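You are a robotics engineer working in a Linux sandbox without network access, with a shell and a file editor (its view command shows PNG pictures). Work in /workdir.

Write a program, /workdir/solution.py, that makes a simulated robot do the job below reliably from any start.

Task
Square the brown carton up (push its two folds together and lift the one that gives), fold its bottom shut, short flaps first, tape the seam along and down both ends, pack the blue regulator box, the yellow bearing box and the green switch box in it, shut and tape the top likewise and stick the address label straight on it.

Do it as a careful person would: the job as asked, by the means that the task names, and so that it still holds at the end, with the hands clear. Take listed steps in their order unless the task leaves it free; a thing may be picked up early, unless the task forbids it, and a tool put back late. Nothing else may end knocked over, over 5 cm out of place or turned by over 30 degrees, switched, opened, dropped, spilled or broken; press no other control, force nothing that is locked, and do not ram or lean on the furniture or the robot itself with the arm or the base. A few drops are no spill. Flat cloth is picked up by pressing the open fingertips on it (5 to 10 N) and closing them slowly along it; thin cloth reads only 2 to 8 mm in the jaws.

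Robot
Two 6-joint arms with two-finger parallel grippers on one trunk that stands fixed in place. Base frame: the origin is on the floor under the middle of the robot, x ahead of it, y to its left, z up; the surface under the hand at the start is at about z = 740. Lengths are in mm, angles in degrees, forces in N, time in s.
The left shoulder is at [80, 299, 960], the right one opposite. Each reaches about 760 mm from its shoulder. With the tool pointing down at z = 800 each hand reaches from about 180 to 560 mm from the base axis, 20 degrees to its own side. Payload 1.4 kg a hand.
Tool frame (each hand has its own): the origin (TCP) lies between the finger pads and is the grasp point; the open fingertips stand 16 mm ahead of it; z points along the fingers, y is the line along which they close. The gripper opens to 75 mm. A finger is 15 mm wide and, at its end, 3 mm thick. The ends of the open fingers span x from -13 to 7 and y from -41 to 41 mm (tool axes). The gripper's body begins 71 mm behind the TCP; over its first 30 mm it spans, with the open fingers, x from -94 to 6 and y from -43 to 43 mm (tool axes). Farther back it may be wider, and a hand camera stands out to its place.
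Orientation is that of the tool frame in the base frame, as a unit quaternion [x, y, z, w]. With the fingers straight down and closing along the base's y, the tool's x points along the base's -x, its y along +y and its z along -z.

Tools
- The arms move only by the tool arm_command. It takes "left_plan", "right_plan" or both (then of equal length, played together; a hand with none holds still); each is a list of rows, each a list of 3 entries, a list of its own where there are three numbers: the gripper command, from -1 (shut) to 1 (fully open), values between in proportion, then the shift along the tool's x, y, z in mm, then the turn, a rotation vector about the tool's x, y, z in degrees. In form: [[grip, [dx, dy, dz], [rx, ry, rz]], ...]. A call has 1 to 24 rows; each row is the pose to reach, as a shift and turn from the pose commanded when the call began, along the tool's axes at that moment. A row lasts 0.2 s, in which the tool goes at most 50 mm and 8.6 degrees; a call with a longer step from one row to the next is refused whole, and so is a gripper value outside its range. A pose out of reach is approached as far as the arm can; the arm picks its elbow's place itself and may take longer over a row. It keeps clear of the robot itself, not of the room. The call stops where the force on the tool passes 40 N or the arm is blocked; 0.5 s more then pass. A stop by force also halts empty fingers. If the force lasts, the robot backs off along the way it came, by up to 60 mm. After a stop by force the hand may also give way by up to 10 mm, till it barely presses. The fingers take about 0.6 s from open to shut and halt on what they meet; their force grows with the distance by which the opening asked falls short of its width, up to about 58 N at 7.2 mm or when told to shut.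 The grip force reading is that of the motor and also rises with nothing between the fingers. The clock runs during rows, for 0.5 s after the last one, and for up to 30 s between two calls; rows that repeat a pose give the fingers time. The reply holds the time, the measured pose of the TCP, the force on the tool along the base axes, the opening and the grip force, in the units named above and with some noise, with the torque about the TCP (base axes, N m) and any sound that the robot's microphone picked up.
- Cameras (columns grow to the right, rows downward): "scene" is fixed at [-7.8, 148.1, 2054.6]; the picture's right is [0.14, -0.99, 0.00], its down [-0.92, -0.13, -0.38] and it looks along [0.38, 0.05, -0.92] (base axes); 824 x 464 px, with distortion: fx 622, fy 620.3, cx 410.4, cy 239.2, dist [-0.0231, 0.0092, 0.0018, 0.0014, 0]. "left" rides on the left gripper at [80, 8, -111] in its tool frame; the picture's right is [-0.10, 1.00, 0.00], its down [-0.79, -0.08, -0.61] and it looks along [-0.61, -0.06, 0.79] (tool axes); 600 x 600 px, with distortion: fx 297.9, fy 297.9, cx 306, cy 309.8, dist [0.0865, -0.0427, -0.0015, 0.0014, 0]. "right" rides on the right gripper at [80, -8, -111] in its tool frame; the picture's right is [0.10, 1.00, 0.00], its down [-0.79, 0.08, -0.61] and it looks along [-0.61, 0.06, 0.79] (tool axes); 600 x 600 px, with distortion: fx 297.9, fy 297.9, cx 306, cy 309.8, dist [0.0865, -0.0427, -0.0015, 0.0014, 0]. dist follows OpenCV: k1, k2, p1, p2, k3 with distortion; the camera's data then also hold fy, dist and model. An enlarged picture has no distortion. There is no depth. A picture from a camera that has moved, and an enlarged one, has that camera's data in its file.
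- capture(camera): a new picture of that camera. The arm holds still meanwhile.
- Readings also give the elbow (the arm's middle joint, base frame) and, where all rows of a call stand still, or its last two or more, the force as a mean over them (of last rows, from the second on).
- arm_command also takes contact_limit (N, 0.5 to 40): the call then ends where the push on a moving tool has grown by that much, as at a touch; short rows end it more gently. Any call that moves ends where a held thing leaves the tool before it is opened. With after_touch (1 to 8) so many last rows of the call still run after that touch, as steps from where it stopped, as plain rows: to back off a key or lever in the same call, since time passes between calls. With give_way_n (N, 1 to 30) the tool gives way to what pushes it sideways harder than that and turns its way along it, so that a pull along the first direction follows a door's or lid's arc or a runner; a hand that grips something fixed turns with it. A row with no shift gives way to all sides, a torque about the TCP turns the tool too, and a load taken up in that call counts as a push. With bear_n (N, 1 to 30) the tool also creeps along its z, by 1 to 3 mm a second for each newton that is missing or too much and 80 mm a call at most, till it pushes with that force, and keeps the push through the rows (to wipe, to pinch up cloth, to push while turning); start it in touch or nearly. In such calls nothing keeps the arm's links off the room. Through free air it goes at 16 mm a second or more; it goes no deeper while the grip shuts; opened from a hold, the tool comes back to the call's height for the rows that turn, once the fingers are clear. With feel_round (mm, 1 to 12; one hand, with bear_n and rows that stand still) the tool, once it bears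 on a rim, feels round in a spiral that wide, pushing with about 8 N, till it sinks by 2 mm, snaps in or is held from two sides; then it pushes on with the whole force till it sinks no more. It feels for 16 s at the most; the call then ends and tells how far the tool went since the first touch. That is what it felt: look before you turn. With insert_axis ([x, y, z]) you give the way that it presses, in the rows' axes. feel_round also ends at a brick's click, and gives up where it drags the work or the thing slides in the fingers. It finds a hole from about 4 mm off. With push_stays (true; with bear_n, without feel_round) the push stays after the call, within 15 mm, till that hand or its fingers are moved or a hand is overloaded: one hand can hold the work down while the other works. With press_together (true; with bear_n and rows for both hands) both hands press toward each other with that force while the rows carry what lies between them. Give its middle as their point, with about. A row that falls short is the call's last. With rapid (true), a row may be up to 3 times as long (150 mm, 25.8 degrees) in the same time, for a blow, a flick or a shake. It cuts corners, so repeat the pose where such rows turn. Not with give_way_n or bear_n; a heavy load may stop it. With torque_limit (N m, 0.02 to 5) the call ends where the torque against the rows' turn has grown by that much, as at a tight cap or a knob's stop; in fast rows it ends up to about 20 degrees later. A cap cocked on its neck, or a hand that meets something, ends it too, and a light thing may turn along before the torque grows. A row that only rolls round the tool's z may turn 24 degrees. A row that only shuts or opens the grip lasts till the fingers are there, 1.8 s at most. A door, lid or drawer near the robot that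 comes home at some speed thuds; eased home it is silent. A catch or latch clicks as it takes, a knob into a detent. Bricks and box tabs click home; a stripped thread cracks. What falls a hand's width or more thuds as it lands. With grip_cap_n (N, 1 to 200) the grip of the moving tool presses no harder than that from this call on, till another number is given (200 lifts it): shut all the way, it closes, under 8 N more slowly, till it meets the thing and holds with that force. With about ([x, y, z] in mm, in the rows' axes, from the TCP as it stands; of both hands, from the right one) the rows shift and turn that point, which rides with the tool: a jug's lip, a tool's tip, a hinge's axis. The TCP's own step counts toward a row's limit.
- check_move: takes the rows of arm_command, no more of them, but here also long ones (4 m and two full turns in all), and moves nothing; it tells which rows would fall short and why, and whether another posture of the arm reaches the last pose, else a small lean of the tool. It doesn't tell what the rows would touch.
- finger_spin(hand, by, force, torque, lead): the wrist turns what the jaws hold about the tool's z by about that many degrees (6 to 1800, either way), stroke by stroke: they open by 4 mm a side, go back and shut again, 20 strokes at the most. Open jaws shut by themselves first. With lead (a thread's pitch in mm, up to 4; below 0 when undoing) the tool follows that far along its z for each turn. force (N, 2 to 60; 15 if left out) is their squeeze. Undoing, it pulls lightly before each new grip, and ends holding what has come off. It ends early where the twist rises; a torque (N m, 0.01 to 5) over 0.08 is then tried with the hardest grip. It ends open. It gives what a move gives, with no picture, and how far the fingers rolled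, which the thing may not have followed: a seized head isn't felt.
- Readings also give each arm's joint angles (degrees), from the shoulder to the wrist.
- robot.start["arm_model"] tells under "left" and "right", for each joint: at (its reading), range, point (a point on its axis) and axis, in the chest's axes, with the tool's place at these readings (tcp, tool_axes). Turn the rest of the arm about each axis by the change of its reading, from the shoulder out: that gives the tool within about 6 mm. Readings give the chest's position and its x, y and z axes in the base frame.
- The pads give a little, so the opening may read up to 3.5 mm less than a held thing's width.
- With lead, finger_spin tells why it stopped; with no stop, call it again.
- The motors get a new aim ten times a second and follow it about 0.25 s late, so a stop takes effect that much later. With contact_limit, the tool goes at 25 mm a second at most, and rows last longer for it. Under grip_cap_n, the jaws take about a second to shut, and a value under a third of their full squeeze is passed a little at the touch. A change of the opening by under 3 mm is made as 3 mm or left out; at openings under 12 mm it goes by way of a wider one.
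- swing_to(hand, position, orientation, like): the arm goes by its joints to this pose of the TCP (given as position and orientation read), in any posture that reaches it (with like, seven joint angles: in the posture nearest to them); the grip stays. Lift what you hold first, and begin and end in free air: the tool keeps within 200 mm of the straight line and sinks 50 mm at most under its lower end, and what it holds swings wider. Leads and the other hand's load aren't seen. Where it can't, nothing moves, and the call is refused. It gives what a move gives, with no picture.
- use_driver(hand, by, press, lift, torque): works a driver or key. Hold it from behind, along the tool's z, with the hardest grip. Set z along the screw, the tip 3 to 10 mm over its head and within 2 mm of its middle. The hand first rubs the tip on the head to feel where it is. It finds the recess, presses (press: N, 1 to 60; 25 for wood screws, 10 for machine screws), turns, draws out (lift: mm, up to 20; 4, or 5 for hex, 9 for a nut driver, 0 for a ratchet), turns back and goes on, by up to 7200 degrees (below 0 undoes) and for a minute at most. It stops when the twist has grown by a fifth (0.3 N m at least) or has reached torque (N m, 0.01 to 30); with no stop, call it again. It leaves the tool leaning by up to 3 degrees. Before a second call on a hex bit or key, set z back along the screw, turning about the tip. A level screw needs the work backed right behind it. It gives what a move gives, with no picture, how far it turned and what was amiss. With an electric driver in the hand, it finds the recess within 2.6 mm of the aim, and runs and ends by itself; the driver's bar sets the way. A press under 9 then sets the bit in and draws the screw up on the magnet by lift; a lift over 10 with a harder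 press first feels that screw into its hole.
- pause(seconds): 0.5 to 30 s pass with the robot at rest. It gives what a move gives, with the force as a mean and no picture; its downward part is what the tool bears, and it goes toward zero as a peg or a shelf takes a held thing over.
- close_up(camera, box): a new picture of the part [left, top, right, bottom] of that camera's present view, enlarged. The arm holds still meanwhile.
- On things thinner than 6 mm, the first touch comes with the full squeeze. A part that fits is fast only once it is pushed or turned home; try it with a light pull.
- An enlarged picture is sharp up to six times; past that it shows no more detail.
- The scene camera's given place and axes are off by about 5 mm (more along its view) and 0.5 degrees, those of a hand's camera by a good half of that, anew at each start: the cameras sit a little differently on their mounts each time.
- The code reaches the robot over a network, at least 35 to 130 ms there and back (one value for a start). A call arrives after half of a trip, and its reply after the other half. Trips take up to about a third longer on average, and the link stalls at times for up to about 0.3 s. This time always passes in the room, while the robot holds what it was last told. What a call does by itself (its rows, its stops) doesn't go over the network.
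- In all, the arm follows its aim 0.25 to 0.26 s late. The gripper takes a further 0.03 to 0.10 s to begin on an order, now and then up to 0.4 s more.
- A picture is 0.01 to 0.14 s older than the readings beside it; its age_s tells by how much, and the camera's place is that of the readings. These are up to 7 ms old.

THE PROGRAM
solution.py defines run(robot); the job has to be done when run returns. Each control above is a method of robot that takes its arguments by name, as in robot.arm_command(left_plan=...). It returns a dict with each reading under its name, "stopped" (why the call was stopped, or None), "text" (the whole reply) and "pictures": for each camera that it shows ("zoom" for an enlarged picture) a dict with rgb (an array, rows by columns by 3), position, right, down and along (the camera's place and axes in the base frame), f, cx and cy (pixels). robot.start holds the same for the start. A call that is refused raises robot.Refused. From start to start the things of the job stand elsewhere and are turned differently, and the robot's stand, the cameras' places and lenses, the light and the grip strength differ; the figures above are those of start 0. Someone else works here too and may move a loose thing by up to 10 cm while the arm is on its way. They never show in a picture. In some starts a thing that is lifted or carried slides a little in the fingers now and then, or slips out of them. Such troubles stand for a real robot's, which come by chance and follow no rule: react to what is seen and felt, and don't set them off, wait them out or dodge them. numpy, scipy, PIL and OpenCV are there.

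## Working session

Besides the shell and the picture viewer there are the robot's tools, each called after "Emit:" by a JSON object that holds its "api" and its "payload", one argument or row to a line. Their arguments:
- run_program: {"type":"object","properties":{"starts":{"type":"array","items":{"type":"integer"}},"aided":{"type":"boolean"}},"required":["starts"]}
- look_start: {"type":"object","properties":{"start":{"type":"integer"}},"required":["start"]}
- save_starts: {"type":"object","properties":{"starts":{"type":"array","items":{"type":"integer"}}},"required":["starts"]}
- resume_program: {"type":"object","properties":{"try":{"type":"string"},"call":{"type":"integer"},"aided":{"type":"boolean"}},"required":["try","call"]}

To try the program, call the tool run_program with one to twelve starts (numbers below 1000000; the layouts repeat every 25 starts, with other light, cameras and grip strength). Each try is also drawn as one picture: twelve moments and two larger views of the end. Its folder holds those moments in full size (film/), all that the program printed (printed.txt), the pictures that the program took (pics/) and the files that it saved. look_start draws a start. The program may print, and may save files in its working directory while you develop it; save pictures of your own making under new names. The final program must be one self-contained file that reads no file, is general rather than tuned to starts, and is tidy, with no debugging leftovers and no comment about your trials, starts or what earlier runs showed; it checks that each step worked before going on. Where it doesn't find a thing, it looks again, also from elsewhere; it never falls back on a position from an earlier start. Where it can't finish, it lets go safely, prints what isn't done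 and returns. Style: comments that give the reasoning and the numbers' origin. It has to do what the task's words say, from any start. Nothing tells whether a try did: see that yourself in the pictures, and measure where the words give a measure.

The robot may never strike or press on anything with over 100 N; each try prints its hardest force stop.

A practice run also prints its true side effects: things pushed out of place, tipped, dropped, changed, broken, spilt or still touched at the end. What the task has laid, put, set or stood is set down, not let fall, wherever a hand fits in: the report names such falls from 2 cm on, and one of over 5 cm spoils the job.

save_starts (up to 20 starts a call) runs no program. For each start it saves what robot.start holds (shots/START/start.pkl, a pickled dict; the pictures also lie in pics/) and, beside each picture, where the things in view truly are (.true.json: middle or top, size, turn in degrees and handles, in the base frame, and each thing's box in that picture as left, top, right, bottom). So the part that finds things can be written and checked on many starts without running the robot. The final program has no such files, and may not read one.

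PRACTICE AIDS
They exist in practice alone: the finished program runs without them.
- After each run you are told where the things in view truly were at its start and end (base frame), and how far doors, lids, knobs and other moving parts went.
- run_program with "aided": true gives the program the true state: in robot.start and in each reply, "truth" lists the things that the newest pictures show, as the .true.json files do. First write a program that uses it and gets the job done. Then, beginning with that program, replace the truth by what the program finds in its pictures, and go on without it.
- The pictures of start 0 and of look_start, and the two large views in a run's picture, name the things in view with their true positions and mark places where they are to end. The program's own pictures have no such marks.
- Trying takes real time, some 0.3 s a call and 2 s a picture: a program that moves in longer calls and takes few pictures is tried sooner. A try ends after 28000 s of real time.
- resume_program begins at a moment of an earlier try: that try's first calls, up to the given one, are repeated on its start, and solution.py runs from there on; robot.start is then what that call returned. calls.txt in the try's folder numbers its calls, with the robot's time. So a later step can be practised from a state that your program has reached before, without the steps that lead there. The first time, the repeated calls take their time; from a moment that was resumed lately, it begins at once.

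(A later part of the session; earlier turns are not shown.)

```bash
cd /workdir; cat src/c_vision.py
```

```text
# ---------------------------------------------------------------------------- pictures

class Calibration:
    """How far the cameras' given places and the joints' readings are off.

    Each camera has a shift and a turn, and each arm six joint offsets. The spreads are those of
    the robot's description: 5 mm and 0.5 degrees for the scene camera, a good half of that for
    a hand's, and a few degrees at the tool. The last three values, shared by the arms, are the
    degrees per N m by which their own weight bends them; a stretched arm hangs 11 mm lower for it.
    """

    SLOTS = {"scene": np.r_[0:6], "left": np.r_[6:18, 30:33], "right": np.r_[18:33]}
    SPREAD = np.array([6] * 3 + [0.5] * 3 + ([4] * 3 + [0.3] * 3 + [1.5] * 3 + [2] * 3) * 2
                      + [0.04, 0.03, 0.1])

    def __init__(self):
        self.values, self.made = np.r_[np.zeros(30), 0.06, 0.1, 0.3], False
        self.certainty = np.diag(1 / self.SPREAD ** 2)  # the inverse of the covariance
        self.grey = {}  # the table's colour in each camera

    def offsets(self, side, q, values=None):
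        mine = (self.values if values is None else values)[self.SLOTS[side]]
        return mine[6:12] + np.r_[0, mine[12:] * own_weight(side, q), 0, 0]

    def correction(self, side, q, values=None):
        """The motion that takes the tool from where it is read to where it is."""
        return tool_at(side, q + self.offsets(side, q, values)) @ inverse(tool_at(side, q))


def unglared(value, light, usual):
    """The glossy things pale where they mirror the lamp; they grow as much brighter than usual."""
    return value * np.clip(light / usual, 1, 2)


# Colours by a = ln(R / B) and b = ln(G / sqrt(R B)), both less the table's, and by brightness as
# a share of the table's. a and b hardly change with light or shade. Measured (a, b): board
# (0.55, 0.06), tape (1.05, 0.12), wooden furniture (0.5, -0.02), red (0.95, -0.38),
# yellow (1.1, 0.37), green (-0.12, 0.4), blue (-0.85, 0). Each ramp lies between neighbours.
# The floor under the table is as brown as board, but darker.
COLOURS = {
    "table": lambda a, b, light: ramp(light, 0.35, 0.6) * ramp(np.hypot(a, b), 0.3, 0.15),
    "board": lambda a, b, light: (ramp(a, 0.14, 0.42) * ramp(abs(b - 0.11 * a - 0.005), 0.072, 0.045)
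                                  * ramp(light, 0.14, 0.27)),
    "tape": lambda a, b, light: ramp(a, 0.7, 0.9) * ramp(abs(b - 0.11 * a), 0.14, 0.09),
    "red": lambda a, b, light: ramp(unglared(-b, light, 0.6), 0.12, 0.26) * ramp(a, 0.1, 0.25),
    "yellow": lambda a, b, light: ramp(b - 0.11 * a, 0.05, 0.14) * ramp(a, 0.25, 0.55),
    "green": lambda a, b, light: ramp(unglared(b, light, 0.6), 0.1, 0.28) * ramp(a, 0.3, 0.1),
    "blue": lambda a, b, light: ramp(unglared(-a, light, 0.6), 0.2, 0.55),
    "pale": lambda a, b, light: ramp(light, 0.5, 0.95) * ramp(abs(a), 0.42, 0.14),
}


def sample(image, pixels):
    """Values between pixels; nan outside the picture."""
    grid = np.nan_to_num(pixels, nan=-9).astype(np.float32).reshape(-1, pixels.shape[-2], 2)
    values = cv2.remap(image, grid, None, cv2.INTER_LINEAR, borderValue=(np.nan,) * 3)
    return values.reshape(pixels.shape[:-1] + image.shape[2:])


class View:
    """One picture, with its camera's data and with the robot's own parts marked as hidden."""

    def __init__(self, camera, picture, arms):
        self.camera, self.calibration = camera, arms.calibration
        self.rgb = picture["rgb"]
        self.given = pose(picture["position"],
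                          np.column_stack([picture[k] for k in ("right", "down", "along")]))
        self.focal = np.array([picture["f"], picture.get("fy", picture["f"])])
        self.centre = np.array([picture["cx"], picture["cy"]])
        self.lens = picture.get("dist", np.zeros(5))
        self.maps = {}
        if camera in SIDES:
            self.joints, self.tool = arms.read_joints(camera), arms.read(camera)
        balls = both(lambda side: arms.balls(side, arms.true_joints(side)))
        fingers = np.zeros((0, 4))
        if camera in SIDES:
            fingers = moved_balls(arms.where(camera), hand_balls(arms.opening(camera)))
            balls[camera] = arm_balls(camera, arms.true_joints(camera))
        self.hidden = self.covered_by(np.vstack(list(balls.values())))
        self.behind_fingers = self.covered_by(fingers)

    def place(self, values=None):
        """The camera's true pose, by the calibration or by other values for it."""
        values = self.calibration.values if values is None else values
        mine = values[Calibration.SLOTS[self.camera]]
        if self.camera == "scene":
            return pose(self.given[:3, 3] + mine[:3], rot_by(mine[3:]) @ self.given[:3, :3])
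        return (self.calibration.correction(self.camera, self.joints, values)
                @ self.given @ pose(mine[:3], rot_by(mine[3:6])))

    def project(self, points, place=None):
        local = at(inverse(self.place() if place is None else place), points)
        x, y = np.moveaxis(local[..., :2] / np.maximum(local[..., 2:], 1), -1, 0)
        k1, k2, p1, p2, k3 = self.lens
        # Past the picture's corners (r2 = 2.2) the lens polynomial folds back.
        r2 = np.where(x * x + y * y < 2.2, x * x + y * y, np.nan)
        k = 1 + r2 * (k1 + r2 * (k2 + r2 * k3))
        bent = [x * k + 2 * p1 * x * y + p2 * (r2 + 2 * x * x),
                y * k + 2 * p2 * x * y + p1 * (r2 + 2 * y * y)]
        return np.stack(bent, -1) * self.focal + self.centre

    def rays(self):
        """The directions of every sixth pixel, which is fine enough for masks."""
        rows, columns = self.rgb.shape[:2]
        v, u = np.mgrid[3:rows:6, 3:columns:6]
        bent = (np.stack([u, v], -1) - self.centre) / self.focal
        flat = cv2.undistortPoints(bent.reshape(-1, 1, 2), np.eye(3), np.array(self.lens))
        return unit(np.dstack([flat.reshape(bent.shape), np.ones(u.shape)])) @ self.place()[:3, :3].T

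    def covered_by(self, balls):
        """The mask of the rays that meet any of the balls, grown by 5 mm."""
        centres = balls[:, :3] - self.place()[:3, 3]
        along = self.rays() @ centres.T
        hit = (along > 0) & ((centres ** 2).sum(1) - along ** 2 < (balls[:, 3] + 5) ** 2)
        return hit.any(-1).astype(np.uint8)

    def hide_behind(self, T, half, height):
        """Also mark the rays that meet a block before they have come down to this height."""
        eye, rays = self.place()[:3, 3], self.rays()
        ends = (np.array([-half, half])[:, None, None] - at(inverse(T), eye)) / (rays @ T[:3, :3])
        enters, leaves = ends.min(0).max(-1), ends.max(0).min(-1)
        self.hidden |= (0 < enters) & (enters < leaves) & (eye[2] + enters * rays[..., 2] > height)

    def full_size(self, mask):
        return cv2.resize(mask, self.rgb.shape[1::-1], interpolation=cv2.INTER_NEAREST) > 0

    def table_colour(self):
        """The median of the brighter, greyer pixels on the table ahead of the robot."""
        x, y = np.mgrid[330:680:10, -300:500:10]
        image = self.rgb.astype(np.float32)
        image[self.full_size(self.hidden | self.behind_fingers)] = np.nan
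        seen = sample(image, self.project(np.dstack([x, y, np.full(x.shape, TABLE)])))
        seen = seen[np.isfinite(seen).all(-1)] + 4
        if len(seen) < 100:
            raise Setback(f"the {self.camera} camera does not see the table")
        seen = seen[seen.mean(1) > 0.6 * np.percentile(seen.mean(1), 75)]
        warmth = np.log(seen[:, 0] / seen[:, 2])
        return np.median(seen[abs(warmth - np.percentile(warmth, 20)) < 0.12], axis=0)

    def map(self, colour):
        """Per pixel: how much it is of this colour (nan where hidden), and its brightness."""
        if colour not in self.maps:
            if self.camera not in self.calibration.grey:
                self.calibration.grey[self.camera] = self.table_colour()
            grey = self.calibration.grey[self.camera].astype(np.float32)
            even = (cv2.GaussianBlur(self.rgb.astype(np.float32), (0, 0), 0.7) + 4) / grey
            r, g, b = cv2.split(np.log(even))
            light = even.mean(-1)
            # The green share is the noisier of the two.
            share = COLOURS[colour](r - b, cv2.GaussianBlur(g - (r + b) / 2, (0, 0), 1), light)
            # The balls are too coarse for the camera's own fingers; those are dark and grey.
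            dull = cv2.GaussianBlur((light < 0.55) * (np.hypot(r - b, r - g) < 0.33) * 1.0,
                                    (0, 0), 1.5) > 0.4
            share[self.full_size(self.hidden) | dull & self.full_size(self.behind_fingers)] = np.nan
            self.maps = {colour: np.dstack([share, light]).astype(np.float32)}
        return self.maps[colour]


def fingertips(views):
    """The pixels of one hand's two open fingertips, each with the point that it shows.

    They tie the camera to the fingers. The brightest of several pictures has only them dark.
    """
    view = views[0]
    light = cv2.GaussianBlur(np.max([v.rgb.mean(-1) for v in views], axis=0), (0, 0), 0.6)
    found = []
    for tip in ((5, 39.5, 16), (5, -39.5, 16)):
        u, v = view.project(at(view.tool, tip), view.given).astype(int)
        window = light[v - 25:v + 35, u - 30:u + 30]
        bright, dark = np.median(window[:10]), np.percentile(window, 10)
        parts = cv2.connectedComponents((window < (bright + dark) / 2).astype(np.uint8))[1]
        if bright > 1.8 * dark and parts[-1].any():
            rows, columns = np.nonzero(parts == np.bincount(parts[-1])[1:].argmax() + 1)
            top = rows.min()
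            if top > 3:
                found.append((tip, (u - 30 + columns[rows <= top + 2].mean(), v - 25.5 + top)))
    return found


# ---------------------------------------------------------------------------- fitting outlines
# A model gives its flat faces, as an array (faces, 4 corners, 3), for a vector of values whose
# first three are x, y and yaw.

def edge_points(faces, spacing):
    """Points along the faces' edges, as the numbers of two corners and the share between them."""
    first = np.arange(faces.size // 3)
    second = first // 4 * 4 + (first + 1) % 4
    corners = faces.reshape(-1, 3)
    counts = np.maximum(norm(corners[first] - corners[second]) // spacing, 1).astype(int)
    share = np.concatenate([(np.arange(n) + 0.5) / n for n in counts])
    return np.repeat(first, counts), np.repeat(second, counts), share[:, None]


def meeting(faces, eye, rays):
    """Which rays from `eye` meet any of the faces."""
    sides = np.cross(faces - eye, np.roll(faces, -1, axis=1) - eye)
    sides *= np.sign(np.einsum("fk,fk->f", sides[:, 0], faces[:, 2] - eye))[:, None, None]
    return (np.einsum("...k,fek->...fe", rays, sides) > 0).all(-1).any(-1)


def outline(faces, a, b, share, eye, focal):
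    """Which edge points lie on the outline as seen from `eye`, and the way out from each."""
    corners = faces.reshape(-1, 3)
    rays = corners[a] * (1 - share) + corners[b] * share - eye
    across = unit(np.cross(rays, corners[b] - corners[a])) * norm(rays)[:, None] / focal
    # Slivers and slits a few pixels wide are lost in the blur.
    near, far = meeting(faces, eye, rays + np.multiply.outer([(-2, 2), (-6, 6)], across))
    on = (near[0] != near[1]) & (near == far).all(0)
    return on, across * np.where(near[0], 1, -1)[:, None]


def find_edges(image, pixels, normals, reach):
    """How far out along each normal the colour ends; nan where it does not, and which were hidden."""
    steps = np.arange(-reach - 5, reach + 6)
    lines = sample(image, pixels[:, None] + steps[:, None] * normals[:, None])
    share, light = lines[..., 0], lines[..., 1]
    n = 2 * reach + 1
    fall = sum(share[:, 5 - k:5 - k + n] - share[:, 5 + k:5 + k + n] for k in (2, 3, 4)) / 3
    fall = np.nan_to_num(fall, nan=-1)
    best = (fall - 0.3 * np.abs(steps[5:-5]) / max(reach, 8)).argmax(1)
    row, window = np.arange(len(best))[:, None], best[:, None] + np.arange(1, 10)
    share, light = share[row, window], light[row, window]
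    # Against a dark ground the colour bleeds outward, so brightness has a say in the last pixel.
    inside = np.minimum(share / np.maximum(share[:, :3].max(1), 0.3)[:, None], 1)
    inside *= ramp(light / light[:, :3].min(1)[:, None], 0.3, 0.8)
    first = inside[:, :4].argmax(1)
    offset = steps[best + 1] - 0.5 + first + (inside * (np.arange(9) >= first[:, None])).sum(1)
    hidden = np.isnan(lines[:, reach:reach + 11, 0]).any(1)
    return np.where(fall[row[:, 0], best] > 0.5, offset, np.nan), hidden


def absorb(slopes, misses, weights, normals):
    """One view's normal equations. The whole view may be off by 0.8 pixels, which is allowed for."""
    A = np.c_[slopes, normals]
    H, g = A.T @ (A * weights[:, None]), A.T @ (misses * weights)
    K = H[:-2, -2:] @ np.linalg.inv(H[-2:, -2:] + np.eye(2) / 0.8 ** 2)
    return H[:-2, :-2] - K @ H[-2:, :-2], g[:-2] - K @ g[-2:]


def fit(model, guess, views, calibrate=False):
    """Move the model till its outline lies on the colour's edges, sought ever less far (mm).

    Returns the share of the outline in sight that agrees, and the values. With `calibrate`, the
    calibration is fitted along with the model, and kept if the outline agrees. Till there is
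    one, the views disagree by 20 mm, so it is always fitted along.
    """
    calibration = views[0].calibration
    n = len(guess)
    start = np.r_[guess, calibration.values]
    prior = np.zeros((len(start), len(start)))
    prior[:n, :n], prior[n:, n:] = np.diag(1.0 / np.square(model.spread)), calibration.certainty
    tips = []
    for side in SIDES if calibrate else ():
        own = [view for view in views if view.camera == side]
        tips += [(own[0], *tip) for tip in fingertips(own)] if own else []
    loose = calibrate or not calibration.made
    free = len(start) if loose else n
    state = start.copy()
    nudges = np.eye(len(start)) * 0.05
    for reach in np.repeat((40, 25, 15, 8, 4, 3) if loose else (25, 15, 8, 4, 3), 2):
        faces = model.faces(state[:n])
        a, b, share = edge_points(faces, model.spacing)
        corners = np.array([faces] + [model.faces((state + d)[:n]) for d in nudges[:n]])
        corners = corners.reshape(n + 1, -1, 3)
        points = corners[:, a] * (1 - share) + corners[:, b] * share
        H, g = prior.copy(), prior @ (start - state)
        agreeing = in_sight = 0
        for view in views:
            place = view.place(state[n:])
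            on, outward = outline(faces, a, b, share, place[:3, 3], view.focal[0])
            on &= np.isfinite(view.project(points[0] + outward, place) + view.project(points[0], place))[:, 0]
            if not on.any():
                continue
            pixels = view.project(points[:, on], place)
            along = view.project(points[0, on] + unit(corners[0, b] - corners[0, a])[on], place)
            normals = unit(np.nan_to_num(along - pixels[0])[:, ::-1] * (1, -1))
            step = view.project(points[0, on] + outward[on], place) - pixels[0]
            normals *= np.sign((normals * step).sum(1))[:, None]
            per_mm = view.focal[0] / norm(points[0, on] - place[:3, 3])
            far = int(np.clip(reach * np.median(per_mm), 4, 60))
            misses, hidden = find_edges(view.map(model.colour), pixels[0], normals, far)
            agreeing += (np.abs(misses[~hidden]) < 1.5 + 2.5 * per_mm[~hidden]).sum()
            in_sight += (~hidden).sum()
            slopes = np.zeros((len(misses), len(start)))
            slopes[:, :n] = ((pixels[1:] - pixels[0]) * normals).sum(-1).T / 0.05
            for i in n + Calibration.SLOTS[view.camera] if loose else ():
                moved = view.project(points[0, on], view.place((state + nudges[i])[n:]))
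                slopes[:, i] = ((moved - pixels[0]) * normals).sum(-1) / 0.05
            good = np.isfinite(misses + slopes.sum(1))
            # An edge is off by 2 pixels and 2.5 mm; far misses count less.
            weights = 1 / ((2 ** 2 + (2.5 * per_mm[good]) ** 2) * (1 + (misses[good] / (0.15 * far + 0.8)) ** 2))
            view_H, view_g = absorb(slopes[good], misses[good], weights, normals[good])
            H, g = H + view_H, g + view_g
        for view, tip, pixel in tips:
            def seen(values):
                mount = values[Calibration.SLOTS[view.camera]]
                return view.project(at(view.tool, tip), view.given @ pose(mount[:3], rot_by(mount[3:6])))
            slopes = np.array([seen((state + d)[n:]) - seen(state[n:]) for d in nudges]) / 0.05
            H, g = H + slopes @ slopes.T, g + slopes @ (pixel - seen(state[n:]))
        state[:free] += np.linalg.solve(H[:free, :free], g[:free])
    # The few points added count against a fit that rests on very little.
    support = agreeing / (in_sight + 8)
    if calibrate and support >= model.enough:
        calibration.values, calibration.made = state[n:], True
        calibration.certainty = H[n:, n:] - H[n:, :n] @ np.linalg.solve(H[:n, :n], H[:n, n:])
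    return support, state[:n]


def search(model, views, radius, turn):
    """The three best places for the model within a radius and a turn, by the colour it covers."""
    guess, step = model.values, model.spacing
    points, weights = model.probes(np.r_[0, 0, 0, guess[3:]])
    n, rim = int(radius // step), int(norm(points[:, :2]).max() // step) + 1
    grid = np.dstack(np.mgrid[-n - rim:n + rim + 1, -n - rim:n + rim + 1]) * step + guess[:2]
    heights = np.round(points[:, 2] / step) * step
    layers = {}
    for height in set(heights):
        plane = np.dstack([grid, np.full(grid.shape[:2], height)])
        seen = np.array([sample(view.map(model.colour), view.project(plane))[..., 0] for view in views])
        # The mean over the views; a place that none of them shows tells a little against.
        layers[height] = (np.nansum(seen, axis=0) + 0.03) / (np.isfinite(seen).sum(0) + 0.1)
    yaws = guess[2] + np.arange(-turn, turn + 1, 10)
    scores = np.zeros((len(yaws), 2 * n + 1, 2 * n + 1))
    for score, yaw in zip(scores, yaws):
        cells = np.round(at(spot(0, 0, yaw), points)[:, :2] / step).astype(int) + rim
        for (i, j), height, weight in zip(cells, heights, weights):
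            score += weight * layers[height][i:i + 2 * n + 1, j:j + 2 * n + 1]
    for _ in range(3):
        k, i, j = np.unravel_index(scores.argmax(), scores.shape)
        yield np.r_[grid[i + rim, j + rim], yaws[k], guess[3:]]
        scores[max(k - 2, 0):k + 3, max(i - 2, 0):i + 3, max(j - 2, 0):j + 3] = -np.inf


def coverage(model, values, views):
    """By how much area the model's silhouette covers more of its colour than of others."""
    faces, total = model.faces(values), 0
    for view in views:
        eye = view.place()[:3, 3]
        seen = view.map(model.colour)[3::6, 3::6, 0][meeting(faces, eye, view.rays())]
        total += np.nansum(seen - 0.5) * (norm(faces.mean((0, 1)) - eye) / view.focal[0]) ** 2
    return total


def locate(models, views, radius, turn):
    """The support, values and model of the best fit: where a model is expected, else round there."""
    def support(result):
        return result[0]

    best = [(*fit(model, model.values, views), model) for model in models]
    searches = [search(model, views, radius, turn) for model in models]
    for _ in range(3):
        if max(map(support, best)) < models[0].plenty:
            best = [max(old, (*fit(model, next(places), views), model), key=support)
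                    for old, model, places in zip(best, models, searches)]
    # Models that differ by a flap share most of their outline, so the area decides between them.
    rivals = [result for result in best if support(result) >= min(models[0].enough, max(map(support, best)))]
    areas = [coverage(model, values, views) for _, values, model in rivals]
    return next(result for result, area in zip(rivals, areas) if area >= max(areas) - 0.02 * abs(area))


def table_edge(views):
    """A frame on the table's near edge, x inward: the line along which its colour begins."""
    x, y = np.mgrid[130:480:3, -250:450:10]
    lines = []
    for turn in range(-50, 51, 2):
        points = at(spot(0, 0, turn), np.dstack([x, y, 0 * x]))
        seen = np.array([sample(view.map("table"), view.project(points))[..., 0] for view in views])
        rise = seen[:, 4:] - seen[:, :-4]
        score = np.nansum(rise, axis=(0, 2)) / (np.isfinite(rise).sum((0, 2)) + 30)
        lines.append((score.max(), turn, x[score.argmax() + 2, 0]))
    score, turn, distance = max(lines)
    if score < 0.3:
        raise Setback("the table's edge is not to be seen")
    return spot(0, 0, turn) @ pose((distance, 0, 0))
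```

```bash
cd /workdir; cat src/d_things.py src/e_job.py
```

```text
# ---------------------------------------------------------------------------- the things

def rectangle(x0, x1, y0, y1, z0, z1=None):
    """A face that is level along x and goes from height z0 at y0 to z1 at y1."""
    z1 = z0 if z1 is None else z1
    return [(x0, y0, z0), (x1, y0, z0), (x1, y1, z1), (x0, y1, z1)]


def cuboid(centre, size):
    square = np.array(rectangle(-1, 1, -1, 1, 1))
    sides = [np.roll(square * (1, 1, s), k, axis=1) for k in range(3) for s in (1, -1)]
    return np.array(sides) * size / 2 + centre


def face_points(faces, shares=(0.15, 0.5, 0.85)):
    weights = [((1 - u) * (1 - v), u * (1 - v), u * v, (1 - u) * v) for u in shares for v in shares]
    return (np.array(weights) @ faces).reshape(-1, 3)


# The middles of both arms' reach and of the left one's, round which things are first sought.
AHEAD, LEFT = (480, 0, 0), (480, 380, 0)


class Thing:
    """A rigid thing on a level surface. `values` holds its x, y and yaw as last seen."""

    spacing = 8  # mm between the points on its outline
    spread = (40, 40, 20)  # how far its values may be from a guess
    enough, plenty = 0.5, 0.7  # shares of the outline that have to agree, and that end a search

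    def __init__(self, name, colour, local, height, values):
        self.name, self.colour, self.local, self.height = name, colour, np.array(local), height
        self.values = np.array(values, float)

    @property
    def frame(self):
        return spot(*self.values[:3], self.height)

    def faces(self, values):
        return at(spot(*values[:3], self.height), self.local)

    def probes(self, values):
        """Points with weights: above 0 where the colour should show, below where it should not."""
        points = face_points(self.faces(values))
        return points, np.ones(len(points))

    def block(self):
        """A box round the thing, as its pose and half sizes."""
        corners = at(inverse(self.frame), self.faces(self.values)).reshape(-1, 3)
        low, high = corners.min(0), corners.max(0)
        return self.frame @ pose((low + high) / 2), (high - low) / 2


class Box(Thing):
    spacing = 6
    enough, plenty = 0.5, 0.65  # the stickers leave little colour at the ends

    def __init__(self, name, size):
        self.size, self.width = np.array(size), size[1]
        self.balls = np.array([(0, 0, 0, norm(self.size) / 2)])
        super().__init__(name, name.split()[0], cuboid(0, self.size), TABLE + size[2] / 2, LEFT)

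    def probes(self, values):
        points = face_points(self.faces(values), (0.08, 0.92))
        return points, np.ones(len(points))


class Gun(Thing):
    """The tape gun on its side: x to its nose, z up. Its red hub and handle are what is sought."""

    ROLLER = np.array([141.5, -50.5, 0])  # the pressing roller's middle; its radius is 12
    WEIGHT, MASS_CENTRE = 4.7, (20, 0, 0)
    width = 20  # of the handle
    balls = np.array([(-135, -17, 0, 22), (-95, -17, 0, 22), (-55, -17, 0, 22), (39, 9.5, 0, 60),
                      (105, -25, 0, 30), (138, -45, 0, 30)])

    def __init__(self):
        rim = [(39 + 36 * cosd(a), 9.5 + 36 * sind(a), 24) for a in np.arange(0, 390, 15)]
        hub = [[(39, 9.5, 24), *rim[i:i + 3]] for i in range(0, 24, 2)]
        handle = cuboid((-87, -17, 0), np.array([131, 20, 34]))
        super().__init__("tape gun", "red", [*hub, *handle], TABLE + 29, AHEAD)

    def probes(self, values):
        # Without the places beside the handle and round the hub, any big red thing would do.
        red = face_points(self.local, (0.3, 0.7))
        beside = [(x, y, 0) for x in range(-150, -20, 12) for y in (-42, 8)]
        beside += [(39 + 50 * cosd(a), 9.5 + 50 * sind(a), 24) for a in range(0, 360, 12)]
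        weights = np.r_[np.ones(len(red)), -np.ones(len(beside))]
        return at(spot(*values[:3], self.height), np.vstack([red, beside])), weights

    def block(self):
        return self.frame, np.array([154, 63, 29])


class Label(Thing):
    """The label, x along it. On its dark feeder, the end toward -x stands out by 30 mm."""

    LENGTH, FEEDER = 114, 75  # the feeder's height
    width, balls = 0, np.array([(0, 0, -15, 45), (40, 0, -30, 40)])  # it droops from the jaws
    enough, plenty = 0.4, 0.55  # the free end does not stand out from the table

    def __init__(self, values=AHEAD, height=TABLE + FEEDER):
        super().__init__("label", "pale", [rectangle(-57, 57, -38, 38, 0)], height, values)

    def probes(self, values):
        ring = [(x, y, 0) for x in range(-20, 71, 18) for y in (-48, 48)]
        ring += [(70, y, 0) for y in range(-36, 37, 18)]
        inside = face_points(self.local, (0.04, 0.35, 0.65, 0.96))
        signs = np.r_[np.ones(len(inside)), -np.ones(len(ring))]
        return at(spot(*values[:3], self.height), np.vstack([inside, ring])), signs

    def block(self):
        return self.frame @ pose((14, 0, -37)), np.array([72, 60, 38])


# The carton, measured in the pictures: its creases run round 240 x 170, the board is 3 thick, the
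# long walls are 102 high and the end walls 94, and all flaps are 85 long.
LONG, WIDE, FLAP = 240, 170, 85
HALF_LENGTH, HALF_WIDTH, HALF_HEIGHT = 123.5, 88, 52.5  # outside, when shut
FLAPS = ("near", "far", "left", "right")


class FlatCarton(Thing):
    """The flat carton. Its frame lies under the middle of the lower long wall, x along the tube.

    That wall ends at the left fold (y = 120); the right fold is at y = -290.
    """

    spacing = 12
    enough, plenty = 0.6, 0.8

    def __init__(self, values=AHEAD):
        faces = [rectangle(-51, 51, -290, -50, 13), rectangle(-47, 47, -50, 120, 13, 7.5)]
        for s in (1, -1):
            faces += [rectangle(51 * s, 136 * s, -287, -53, 13),
                      rectangle(47 * s, 132 * s, -47, 117, 13, 7.5),
                      rectangle(51 * s, 136 * s, -47, 117, 3)]
        super().__init__("carton", "board", faces, TABLE, values)

    def probes(self, values):
        x, y = np.mgrid[-150:151:30, -310:141:30]
        points = np.dstack([x, y, np.full(x.shape, 10)]).reshape(-1, 3)
        inside = (abs(points[:, 0]) < 136) & (abs(points[:, 1] + 85) < 205)
        return at(spot(*values[:3]), points), np.where(inside, 1, -1)


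class Carton(Thing):
    """The opened carton. Values: x, y, yaw, the angle of its corners and those of four flaps.

    Standing, its frame lies on the upper flaps as they will be when shut, y along the seam, and
    the flaps are the upper ones. Lying, it is that of the flat carton, and they are those toward
    the robot. Flap angles count from upright (0) to shut (90).
    """

    spacing = 12
    enough, plenty = 0.55, 0.75

    def __init__(self, values, lying=False, other_end=0, taped=False):
        self.name, self.colour, self.values = "carton", "board", np.array(values, float)
        self.lying, self.other_end, self.taped = lying, other_end, taped
        self.height = TABLE if lying else TABLE + HALF_HEIGHT + (HALF_HEIGHT if other_end else 136)
        # Tape makes it rigid; without it the corners are soft.
        corners = 1 if taped or other_end else 30 if lying else 8
        self.spread = (40, 40, 20, corners) + ((1, 1, 1, 1) if taped else (20, 20, 6, 6))

    def but(self, place=None, **flaps):
        """The same carton at another x, y and yaw, or with other flap angles."""
        angles = [flaps.get(flap, self.angle(flap)) for flap in FLAPS]
        values = [*(self.values[:3] if place is None else place), self.values[3], *angles]
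        return Carton(values, self.lying, self.other_end, self.taped)

    def angle(self, flap):
        return self.values[4 + FLAPS.index(flap)]

    @staticmethod
    def walls(corner):
        """Each wall's middle, the way in from it, and its half width and half height."""
        across = np.array([sind(corner), -cosd(corner), 0])
        inward = np.cross(across, Z)
        return {"near": (-across * WIDE / 2, X, LONG / 2, 51), "far": (across * WIDE / 2, -X, LONG / 2, 51),
                "left": (Y * LONG / 2, inward, WIDE / 2, 47),
                "right": (-Y * LONG / 2, -inward, WIDE / 2, 47)}

    def tube(self, values):
        """The pose of the tube's middle; z points to the working end."""
        if self.lying:
            middle = (0, -WIDE / 2 * cosd(values[3]), 3 + WIDE / 2 * sind(values[3]))
            return spot(*values[:3]) @ pose(middle, rot(Y, -90))
        return spot(*values[:3], self.height - HALF_HEIGHT)

    def faces(self, values):
        faces = []
        for (middle, inward, half, high), angle in zip(self.walls(values[3]).values(), values[4:]):
            side = np.cross(inward, Z)
            outer, edge = middle - 2.5 * inward, (half + 2) * side
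            faces.append([outer + u * edge + v * high * Z for u, v in ((-1, -1), (1, -1), (1, 1), (-1, 1))])
            for up, a in ((Z, angle), (-Z, self.other_end)):
                crease, edge = middle - 1.5 * inward + high * up, (half - 2) * side
                flap = FLAP * (sind(a) * inward + cosd(a) * up)
                faces.append([crease - edge, crease + edge, crease + edge + flap, crease - edge + flap])
        return at(self.tube(values), faces)

    def crease(self, flap):
        """The middle of an upper flap's crease, and the level way in from it."""
        middle, inward, _, high = self.walls(self.values[3])[flap]
        tube = self.tube(self.values)
        return at(tube, middle - 1.5 * inward + high * Z), tube[:3, :3] @ inward


# ---------------------------------------------------------------------------- looking, and starting over

class Unfinished(Exception):
    """A step has failed too often for the job to go on."""


class Job:
    """What is known about the things, with the means to look at them and to repeat a step."""

    def __init__(self, robot):
        self.arms = Arms(robot, Calibration())
        self.scene = View("scene", robot.start["pictures"]["scene"], self.arms)
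        self.carton, self.gun, self.label = FlatCarton(), Gun(), Label()
        self.gun_home, self.edge = None, None
        self.boxes = [Box("blue regulator box", (75, 55, 40)), Box("yellow bearing box", (52, 52, 30)),
                      Box("green switch box", (70, 40, 34))]
        self.held = both(lambda side: None)  # a thing, and the tool's pose in that thing's frame
        self.expected = []  # what the carton may have become since the last look
        self.seen, self.seen_after = [], None  # the last pictures; the move before the last look

    def do(self, step, *arguments):
        """Call a step till it returns True. It does so only when it sees its aim reached."""
        for _ in range(7):
            try:
                if step(self, *arguments):
                    return
            except Setback as setback:
                print(f"{step.__name__}: {setback}")
                self.recover()
        raise Unfinished(step.__name__)

    def on_table(self, x, y, room):
        """This x, or the greater one at which a place is `room` inside the table's near edge."""
        return x + max(room - at(inverse(self.edge), (x, y, TABLE))[0], 0) / self.edge[0, 0]

    def picture(self, camera):
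        return View(camera, self.arms.call("capture", camera=camera)["pictures"][camera], self.arms)

    def views(self, thing, radius=100):
        """Pictures from each camera that faces the thing's surroundings; the far one enlarges."""
        T, half = thing.block()
        pixels = self.scene.project(at(T, cuboid(0, 2 * (half + (radius, radius, 0))).reshape(-1, 3)))
        size = self.scene.rgb.shape[1::-1]
        box = np.clip([np.fmin.reduce(pixels), np.fmax.reduce(pixels)], 0, size)
        views = []
        if (box[1] - box[0]).min() > 40:
            reply = self.arms.call("close_up", camera="scene", box=box.astype(int).ravel().tolist())
            views.append(View("scene", reply["pictures"]["zoom"], self.arms))
        for side in SIDES:
            hand = self.arms.where(side)
            ray = at(inverse(hand), T[:3, 3]) - HAND_CAMERA
            # Under a load the wrist bends by degrees that the readings do not show.
            free = not self.held[side] and gap(hand, self.arms.goal(side))[0] < 25
            if free and unit(ray) @ SIGHT > cosd(40) and norm(ray) < 750:
                views.append(self.picture(side))
        for view in views if thing.name != "carton" else ():
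            view.hide_behind(*self.arms.blocks["carton"], T[2, 3] + half[2] + 10)
        self.seen = views
        return views

    def sight(self, *things, radius=130, turn=40):
        """Which of these is seen with the hands where they are, now with its values; or None."""
        views = self.views(things[0], radius)
        if not views:
            return None
        support, values, thing = locate(things, views, radius, turn)
        if support < thing.enough:
            return None
        thing.values = values
        self.arms.blocks[thing.name] = thing.block()
        return thing

    def find(self, *things, radius=130, turn=40):
        """Like `sight`, but if need be a free hand goes to look: there, nearer, farther and aside."""
        centre = things[0].block()[0][:3, 3]
        free = [side for side in SIDES if not self.held[side]]
        side = max(free, key=lambda side: SIGN[side] * centre[1])
        thing = self.sight(*things, radius=radius, turn=turn)
        for shift, swing in ((0, 0), (-120, 0), (120, 0), (0, 40), (0, -40)):
            if thing is None:
                self.arms.travel(**{side: viewpoint(side, centre + shift * X, swing)})
                thing = self.sight(*things, radius=radius + 60, turn=turn)
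        if thing is None:
            raise Setback(f"the {things[0].name} is not to be seen")
        return thing

    def expect(self, *cartons):
        """Say what an action will make of the carton. The next look tells whether it did."""
        self.expected = list(cartons)
        self.arms.blocks["expected"] = cartons[0].block()

    def look(self):
        """The carton, as seen with the hands out of the way."""
        self.arms.rest()
        if self.seen_after != self.arms.moves:
            self.carton = self.find(*self.expected, self.carton)
            self.expected, self.seen_after = [], self.arms.moves
            self.arms.blocks.pop("expected", None)
        return self.carton

    def confirm(self, thing):
        """A glance just before the touch, since a thing may be moved while the arm is on its way."""
        before = thing.values
        if self.sight(thing) and norm(thing.values[:2] - before[:2]) > 15:
            raise Setback(f"the {thing.name} has been moved")
        thing.values = before

    def take(self, side, thing, grasp):
        self.held[side] = thing, grasp
        self.arms.carried[side] = moved_balls(inverse(grasp), thing.balls)
        self.arms.blocks.pop(thing.name, None)

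    def let_go(self, side, opening):
        """Open the jaws; what they held is taken to lie where the hand has brought it."""
        thing, grasp = self.held[side]
        T = self.arms.where(side) @ inverse(grasp)
        thing.values = np.array([*T[:2, 3], yaw_of(T)])
        self.held[side], self.arms.carried[side] = None, np.zeros((0, 4))
        self.arms.blocks[thing.name] = thing.block()
        self.arms.fingers(side, opening)

    def back_off(self, side):
        """Take one hand out of whatever it touches, along its fingers and then upward."""
        arms = self.arms
        if self.held[side] and arms.opening(side) < self.held[side][0].width / 2:
            print(f"the {self.held[side][0].name} has slipped out of the fingers")
            self.let_go(side, 45)
        if not self.held[side] and 1 < arms.opening(side) < 20:
            arms.fingers(side, 25)
        T = arms.where(side)
        if max(gap(T, REST[side])) > 30:
            T = T if self.held[side] else T @ pose((0, 0, -30))
            arms.move(speed=80, **{side: [T, leaned(side, raised(T, 70))]})

    def recover(self):
        """Get the hands clear and empty after a setback, as far as that can be done."""
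        for action, side in itertools.product((Job.back_off, put_away), SIDES):
            for _ in range(2):
                try:
                    action(self, side)
                    break
                except Setback as setback:
                    print(f"while getting the {side} hand free: {setback}")
```

```bash
cd /workdir; sed -n 1,400p src/f_steps.py
```

```text
# ---------------------------------------------------------------------------- getting ready
# A step looks first and returns True if its aim is reached. Otherwise it acts, and `Job.do`
# calls it again.

# Camera place, point looked at and roll for the left hand, mirrored for the right one. Of the
# poses in reach, these leave the least doubt about the fingertips: about 1.3 mm.
CALIBRATION_POSES = (((370, 220, 940), (460, 70), 0), ((290, 320, 990), (520, -130), -120),
                     ((460, 90, 1020), (500, 140), -20), ((450, 380, 940), (550, 20), 40),
                     ((430, 180, 1080), (420, 170), 0), ((340, 300, 910), (550, -50), -20))


def find_carton(job):
    job.arms.rest()
    return job.find(job.carton, radius=450, turn=70)


def calibrate(job):
    """Fit cameras and joint offsets to the flat carton's outline, seen from many postures."""
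    def posture(side, eye, target, roll):
        mirror = np.array([1, SIGN[side], 1])
        return looking(eye * mirror, (*target, TABLE) * mirror, roll * SIGN[side])

    arms, carton = job.arms, job.look()
    before = job.seen
    views = []
    for left, right in zip(CALIBRATION_POSES, CALIBRATION_POSES[::-1]):
        arms.travel(left=posture("left", *left), right=posture("right", *right),
                    jaws=both(lambda side: 75))
        views += [job.picture(side) for side in SIDES]
    place = carton.frame
    if gap(place, job.look().frame)[0] > 8:
        raise Setback("the carton was moved meanwhile")
    support, values = fit(carton, carton.values, before + views, calibrate=True)
    if support < carton.enough:
        raise Setback("the pictures of the carton disagree")
    carton.values = values
    if job.edge is None:
        for view in views:
            view.hide_behind(*carton.block(), TABLE)
        job.edge = table_edge(views)
    return True


def find_tools(job):
    job.find(job.label, radius=560, turn=60)
    job.gun_home = job.find(job.gun, radius=620, turn=180).frame
    return True


# ---------------------------------------------------------------------------- handling the tape gun

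def gun_grasp(x, z, backward=False, lean=0):
    return pose((x, -17, z), rot(Y, -lean) @ axes(-Z, X if backward else -X))


# The right wrist can hold the gun upright over the seam only with the backward grasp, and reaches
# that grasp only when the nose points to the right. So the gun waits that way, beside the work.
PLAIN_GRASP = gun_grasp(-66, -3)
TAPING_GRASP = gun_grasp(-34, -5, backward=True, lean=9)
GUN_PARK = spot(430, -470, -90, Gun().height)


def holding_gun(job, G, *loads):
    """The command that holds the gun at G against its weight and other loads."""
    weight = at(G, Gun.MASS_CENTRE), -Gun.WEIGHT * Z
    return bearing("right", G @ job.held["right"][1], weight, *loads)


def grip(job, side, thing, grasp, opening, force, height):
    """Take a thing that lies on the table, with a last look at it from just above."""
    arms = job.arms
    planned = thing.frame
    arms.travel(jaws={side: opening}, **{side: leaned(side, raised(planned @ grasp, height))})
    job.sight(thing)
    if (np.array(gap(planned, thing.frame)) > (20, 10)).any():
        raise Setback(f"the {thing.name} has been moved")
    arms.move(**{side: leaned(side, raised(thing.frame @ grasp, height - 10))})
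    arms.settle(side, thing.frame @ grasp, speed=70)
    if abs(arms.fingers(side, 0, force) - thing.width) > 7:
        arms.fingers(side, opening)
        raise Setback(f"the jaws did not get the {thing.name}")
    job.take(side, thing, grasp)


def take_gun(job, grasp):
    grip(job, "right", job.gun, grasp, 50, 200, 70)
    job.arms.move(right=holding_gun(job, raised(job.gun.frame, 45)), speed=100)


def put_gun(job, G):
    arms, grasp = job.arms, job.held["right"][1]
    arms.travel(right=holding_gun(job, raised(G, 45)))
    arms.move(right=[holding_gun(job, raised(G, 15)), holding_gun(job, G), G @ grasp], speed=60)
    job.let_go("right", 50)
    arms.move(right=leaned("right", raised(G @ grasp, 70)))


def move_gun(job, G):
    distance, angle = gap(job.find(job.gun, turn=180).frame, G)
    if distance < 25 and angle < 10:
        return True
    take_gun(job, PLAIN_GRASP)
    put_gun(job, G)


def put_away(job, side):
    """Set down what a hand still holds after a setback. The label would stick, so it stays."""
    thing, grasp = job.held[side] or (None, None)
    if isinstance(thing, Gun):
        put_gun(job, GUN_PARK)
    elif isinstance(thing, Box):
        put_box_down(job)


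# ---------------------------------------------------------------------------- squaring the carton up

SHUT = both(lambda side: 0)


def drag_flat(job):
    """Draw the flat carton to where both hands reach it and nothing is in their way."""
    arms, carton = job.arms, job.look()
    # 154 is the carton's half depth and a finger's width; the left hand needs 130 mm beside it.
    goal = spot(min(job.on_table(445, 0, 85), job.label.values[0] - Label.LENGTH / 2 - 154), 50)
    start = carton.frame
    distance, angle = gap(start, goal)
    if distance < 20 and angle < 5:
        return True
    if abs(start[1, 3] - goal[1, 3]) > 40:
        # Sideways first, so as not to shove the boxes that stand beyond it.
        goal[0, 3] = min(goal[0, 3], start[0, 3])
    # The soft arms and the fingers' creep leave it a fifth of the way behind, 25 mm at most.
    way = goal[:3, 3] - start[:3, 3]
    beyond = pose(unit(way) * min(25, 10 + norm(way) / 5)) @ goal

    def on_top(side, F, height, force=0):
        place = at(F, (-25, 35 if side == "left" else -170, 12 + height))
        T = with_point(place, F[:3, :3] @ rot(X, -15 * SIGN[side]) @ DOWN)
        return pressing(side, leaned(side, T), -force * Z)

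    arms.travel(jaws=SHUT, **both(lambda side: on_top(side, start, 70)))
    job.confirm(carton)
    job.expect(FlatCarton((*goal[:2, 3], 0)))
    arms.move(speed=50, **both(lambda side: [on_top(side, start, 0), on_top(side, start, 0, 5)]))
    arms.move(speed=60, turn=15, **both(lambda side: [
        on_top(side, blend(start, beyond, t), 0, 5) for t in (0.25, 0.5, 0.75, 1)]))
    arms.move(**both(lambda side: on_top(side, beyond, 70)))


def stop_finger(F, lean=45, aside=0, height=0):
    """The left hand's shut fingers on the table, as a stop just beside the left fold."""
    return F @ with_point((0, 127 + aside, height), rot(X, -lean) @ DOWN)


FORWARD = rot(Y, -20) @ DOWN  # the right hand has to reach out to come to the carton's middle


def open_up(job):
    """Push the two folds together and lift the right one, till the flat carton springs open."""
    arms, carton = job.arms, job.look()
    if isinstance(carton, Carton) and carton.values[3] > 20:
        return True
    F = carton.frame

    def stop(push, lean=45):
        # The table's friction takes the rest of the push.
        return pressing("left", stop_finger(F, lean), F[:3, :3] @ (0, -0.7 * push, -6))

    def finger(inward, height, lean=0):
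        return F @ with_point((0, inward - 290, height + 2), rot(X, lean) @ FORWARD)

    def pushing(inward, height, push, lean=0, sunk=0):
        toward_stop = F[:3, :3] @ unit((0, LONG + WIDE - inward, -height))
        return pressing("right", finger(inward + 2, height - sunk, lean), push * toward_stop, (-3, 0, 10))

    def lift(height, push):
        inward = (LONG + WIDE) * (1 - unit((LONG + WIDE, height))[0])
        arms.move(left=stop(push), right=pushing(inward, height, push, -5), speed=50)
        return norm(at(arms.where("left"), FINGERTIP) - at(arms.where("right"), FINGERTIP))

    def arc(corner, push):
        # The finger slides down the wall as that comes upright, so that it keeps to the corner.
        share = ramp(corner, 30, 80)
        return pushing(WIDE * (1 - cosd(corner)), WIDE * sind(corner), push, 8 - 16 * share, 14 * share)

    arms.travel(left=stop_finger(F, height=70), right=finger(-22, 70), jaws=SHUT)
    job.confirm(carton)
    job.expect(*[Carton([*carton.values[:3], corner, 0, 0, 0, 0], lying=True) for corner in (40, 20)])
    arms.move(left=stop_finger(F, height=18), right=finger(-22, 18))
    arms.move(left=stop_finger(F, height=-16), right=finger(-22, -6), speed=30)
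    arms.move(right=[finger(-22, -2), finger(12, -2)], speed=30)
    lift(40, 5)
    for push in (24, 32):
        span = lift(40, 10)
        # So near its dead centre it takes about 20 N, and more if the finger meets the lower
        # layer first. Hence the fold is lifted only just off the table till it gives.
        lift(40, push)
        lift(80, 20)
        if lift(110, 10) < span - 12:  # open by 40 degrees, the folds are 24 mm nearer
            break
    else:
        lift(3, 3)
        raise Setback("the folds did not give")
    arms.move(left=stop(4, 50), right=[arc(corner, 5) for corner in (55, 70, 85, 95, 105)], speed=60)
    arms.move(right=[arc(corner, 0) for corner in (90, 75, 60, 45, 35)] + [finger(-5, 150)], speed=80)
    arms.move(left=[stop_finger(F, 50, 15, 10), stop_finger(F, 40, 60, 130)])


def astride(F, corner, dip, half=30):
    """The right hand's open jaws astride the right fold, pointing `dip` below level."""
    fold = np.array([-LONG / 2 - WIDE * cosd(corner), 2 + WIDE * sind(corner)])
    across, wall = np.array([sind(dip), cosd(dip)]), -np.array([sind(corner), cosd(corner)])
    # One fingertip lies on the upper wall, the other on the right wall once that is steep enough.
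    normal = wall if corner > dip else -across
    middle = np.linalg.solve([(0, 1), normal], [fold[1] + 3 - half * across[1],
                                                3 + normal @ (fold + half * across)])
    return F @ with_point((0, *middle), rot(X, 90 - dip) @ FORWARD)


def square_up(job):
    """The walls spring back by 44 degrees from where they are held, so hold them at 135."""
    arms, carton = job.arms, job.look()
    F, start = carton.frame, carton.values[3]
    if start > 83:
        return True

    def hand(corner, share=1):
        # Inward as long as the wall is low, downward past upright: that way the carton stays put.
        force = (0, np.interp(corner, (0, 30, 60, 90, 130), (4, 4, 5, 3, 0)),
                 -np.interp(corner, (0, 30, 60, 90, 120, 150), (0, 1, 3, 6, 4, 3)))
        T = astride(F, corner, np.interp(corner, (90, 150), (64, 77)))
        return pressing("right", T, share * F[:3, :3] @ force)

    arms.travel(left=stop_finger(F, 50, 3, 70), right=pose((0, -20, 35)) @ hand(start, 0),
                jaws={"left": 0, "right": 60})
    job.confirm(carton)
    job.expect(*[Carton([*carton.values[:3], corner, 0, 0, 0, 0], lying=True) for corner in (90, 70)])
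    arms.move(left=stop_finger(F, 50, 3, 18))
    arms.move(left=stop_finger(F, 50, 3, -16), speed=30)
    arms.move(right=[pose((0, -15, 0)) @ hand(start, 0), hand(start, 0)]
              + [hand(corner) for corner in np.linspace(start + 5, 95, 6)], speed=50)
    arms.move(left=[stop_finger(F, 50, 25, 10), stop_finger(F, 30, 130, 130)])
    # The creases give with a time constant of 3 s. The last 6 degrees only press on the stop.
    arms.move(right=[hand(corner) for corner in (110, 125, 135, 141)], speed=40, wait=11)
    away = pose((0, -40, 60)) @ hand(85, 0)
    try:
        arms.move(right=[hand(corner, 0) for corner in (135, 120, 105, 90)] + [away], speed=60)
    except Setback:  # the robot takes the fold's leaving the open jaws for a slip
        arms.move(right=away, speed=60)


def stand_up(job):
    """Lift the lying tube by the upper bottom flap, draw it near and roll it onto its far end."""
    arms, carton = job.arms, job.look()
    if not carton.lying:
        return True
    x, y, yaw = job.on_table(435, 10, 110), 10, 15  # where both hands reach the short flaps
    half = 51 + FLAP
    lying_edge = at(carton.frame, (half, 0, 0))
    standing_edge = at(spot(x, y, yaw), (-HALF_WIDTH, 0, 0))

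    def tube(way, height, tilt):
        """The tube's middle with its lower far edge so far on its way, and tilted about it."""
        edge = lying_edge + (standing_edge - lying_edge) * way + height * Z
        heading = carton.values[2] + (yaw - carton.values[2]) * way ** 2
        return with_point(edge, rot(Z, heading) @ rot(Y, tilt), (half, 0, -HALF_WIDTH))

    def pinch(K, bend):
        """The left hand on the flap, which is bent up so that the wrist stays in its range."""
        flap = K[:3, :3] @ rot(Y, bend) @ -X
        return pose(at(K, (-51, 35, 86.5)) + 60 * flap, axes(-flap, K[:3, 1]))

    def rim(K, R, depth, low):
        """The open jaws round the flap's edge."""
        return pose(at(K, (-half, 35, 86.5)) + R @ (0, low, depth), R)

    first = raised(rim(tube(0, 0, 0), pinch(tube(0, 0, 0), 25)[:3, :3], 15, 0), 8)
    arms.travel(left=pose((-35, 0, 15)) @ first, jaws={"left": 75})
    job.confirm(carton)
    job.expect(Carton([x, y + 20, yaw, 85, 0, 0, 0, 0]))
    arms.move(left=first, speed=60)
    arms.move(left=pinch(tube(0, 0, 5), 20), jaws={"left": 0}, speed=50, wait=0.8)
    if not 0.8 < arms.opening("left") < 7:
        raise Setback("the jaws did not get the flap")
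    # Hanging from the flap it slopes by 50 degrees; set on its edge, it goes over at 57.
    arms.move(left=[pinch(tube(*stage), bend) for stage, bend in (
        ((0.1, 0, 20), 18), ((0.35, 5, 35), 15), ((0.6, 12, 45), 10), ((1, 12, 50), 8))], speed=80)
    arms.move(left=[pinch(tube(1, -5, 50), 8), pinch(tube(1, -5, 62), -2)], speed=40)
    # It rolls on inside the open jaws; a flap that was bent inward would block the short ones.
    R = pinch(tube(1, 0, 60), 0)[:3, :3]
    arms.move(left=rim(tube(1, 0, 63), R, 25, 0), jaws={"left": 37.5}, wait=0.4)
    arms.move(left=[rim(tube(1, 0, tilt), R, 25, -15) for tilt in (70, 80, 90)], speed=50)
    last = rim(tube(1, 0, 90), R, 25, 0)
    arms.move(left=last, jaws={"left": 75}, wait=0.4)
    arms.move(left=[leaned("left", last @ pose((0, 0, -back))) for back in (30, 60)])


# ---------------------------------------------------------------------------- sliding and turning it

def clamp(side, K, half, gap=0, force=0, bear=0, pitch=None, lean=25):
    """A hand's shut fingertips on one of two opposite walls, on the y axis of K."""
    s = SIGN[side]
    if pitch is None:  # the hand on the far side has to reach out more
        pitch = np.interp(-s * yaw_of(K), (-50, 0, 50), (-8, -30, -50))
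    point = (-3, -3 * s, 16)
    T = K @ with_point((0, s * (half + gap), 0), rot(Y, pitch) @ rot(X, -s * lean) @ DOWN, point)
    return pressing(side, T, -s * force * K[:3, 1] + bear * Z, point)


def place(job, x, y, yaw, room=100):
    """Slide the standing carton between two fingertips; a wide turn takes several holds.

    Its middle stays `room` inside the table's edge. A flap that it stands on would drop over that.
    """
    arms, carton = job.arms, job.look()
    x = job.on_table(x, y, room)
    turn = yaw - carton.values[2]
    if norm(carton.values[:2] - (x, y)) < 15 and abs(turn) < 6:
        return True
    # The line between the fingertips can lie within 55 degrees of the base's y.
    holds = [(np.clip(axis + turn, -55, 55) - axis, axis, half)
             for quarter, half in ((0, HALF_LENGTH), (90, HALF_WIDTH))
             for axis in [wrap(carton.values[2] + quarter, 180)] if abs(axis) < 62]
    turn, axis, half = min(holds, key=lambda hold: abs(turn - hold[0]))
    # Tape is slippery, so the end walls are taken beside its lane.
    offset = pose((-35 if half == HALF_LENGTH else 0, 0, 0))
    start = spot(*carton.values[:2], axis, carton.height - 30)
    end = spot(x, y, axis + turn, carton.height - 30)
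    force = 5 if carton.other_end else 3.5  # packed, it is heavier

    def hand(side, K, gap=0, force=0, height=0):
        return clamp(side, raised(K @ offset, height), half, gap, force)

    arms.travel(jaws=SHUT, **both(lambda side: hand(side, start, 30, height=75)))
    job.confirm(carton)
    job.expect(carton.but((x, y, carton.values[2] + turn)))
    arms.move(**both(lambda side: hand(side, start, 20)))
    arms.move(speed=50, **both(lambda side: [hand(side, start), hand(side, start, 0, force)]))
    arms.move(speed=100, turn=30, **both(lambda side: [
        hand(side, blend(start, end, t), 0, force) for t in np.linspace(0, 1, 10)[1:]]))
    arms.move(speed=80, **both(lambda side: hand(side, end, 20)))
    arms.move(**both(lambda side: hand(side, end, 30, height=75)))


def tumble(job):
    """Turn the carton a quarter over, by letting it swing between two fingertips off its middle."""
    arms, carton = job.arms, job.look()
    if carton.other_end and not carton.lying:
        return True
    x, y = carton.tube(carton.values)[:2, 3]
    yaw = carton.values[2]
    if carton.lying:
        # Held at the open end, it comes upright. The rows are x, height and the hands' pitch.
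        way = ((-57, 100, -45), (-57, 135, -22), (-57, 165, 0), (-30, 145, 0), (0, 125, 0), (0, 107, -8))
        after = Carton([x, y, yaw, 90, 0, 0, 0, 0], other_end=90)
    else:
        # Held near the robot, it comes to lie with the open end that way.
        way = ((-45, 135, -48), (-45, 180, -25), (-45, 208, -12), (-20, 180, -12), (20, 160, -12),
               (20, 135, -12))
        after = Carton([x + 25, y, yaw, 90, 0, 0, 0, 0], lying=True, other_end=90)

    def hand(side, row, gap=0, force=0, bear=0, height=0):
        K = spot(x, y, yaw) @ pose((row[0], 0, row[1] + height))
        return clamp(side, K, HALF_LENGTH, gap, force, bear, row[2], 40)

    arms.travel(jaws=SHUT, **both(lambda side: hand(side, way[0], 30, height=100)))
    job.confirm(carton)
    job.expect(after)
    arms.move(**both(lambda side: hand(side, way[0], 15)))
    # 10 N on each wall carry its 1.2 N surely, and still let it turn.
    arms.move(speed=50, **both(lambda side: [hand(side, way[0], 0, force) for force in (0, 3, 10)]))
    arms.move(speed=60, wait=0.6, **both(lambda side: [hand(side, row, 0, 10, 1) for row in way[1:3]]))
    arms.move(speed=60, **both(lambda side: [
        hand(side, row, 0, 10, bear) for row, bear in zip(way[3:], (0.8, 0.5, 0))]))
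    arms.move(speed=80, **both(lambda side: hand(side, way[-1], 25)))
    arms.move(**both(lambda side: hand(side, way[-1], 40, height=100)))


# ---------------------------------------------------------------------------- folding the flaps

def edge_force(inward, angle, stiffness):
    """The force on a flap's edge that holds it at this angle.

    A crease (N m per radian) yields past 11 degrees, to 0.36 of its stiffness. The untaped
    carton shears under any level push, so the force is as nearly downward as 7.5 N allow.
    """
    bend = max(angle, 6)
    across = stiffness * np.radians(min(bend, 11 + 0.36 * (bend - 11))) / FLAP * 1000
    along = min(across * cosd(angle) / sind(max(angle, 1)), np.sqrt(max(7.5 ** 2 - across ** 2, 0)))
    return (across * (cosd(angle) * inward - sind(angle) * Z)
            - max(along, 0) * (sind(angle) * inward + cosd(angle) * Z))


def on_edge(side, carton, flap, angle, share=1, height=0, yaw=0, lane=0):
    """A hand with the straight side of its shut fingers across a flap's edge."""
    crease, inward = carton.crease(flap)
    outward = sind(angle) * Z - cosd(angle) * inward
    edge = crease + FLAP * (sind(angle) * inward + cosd(angle) * Z) + 1.5 * min(1, angle / 45) * outward
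```

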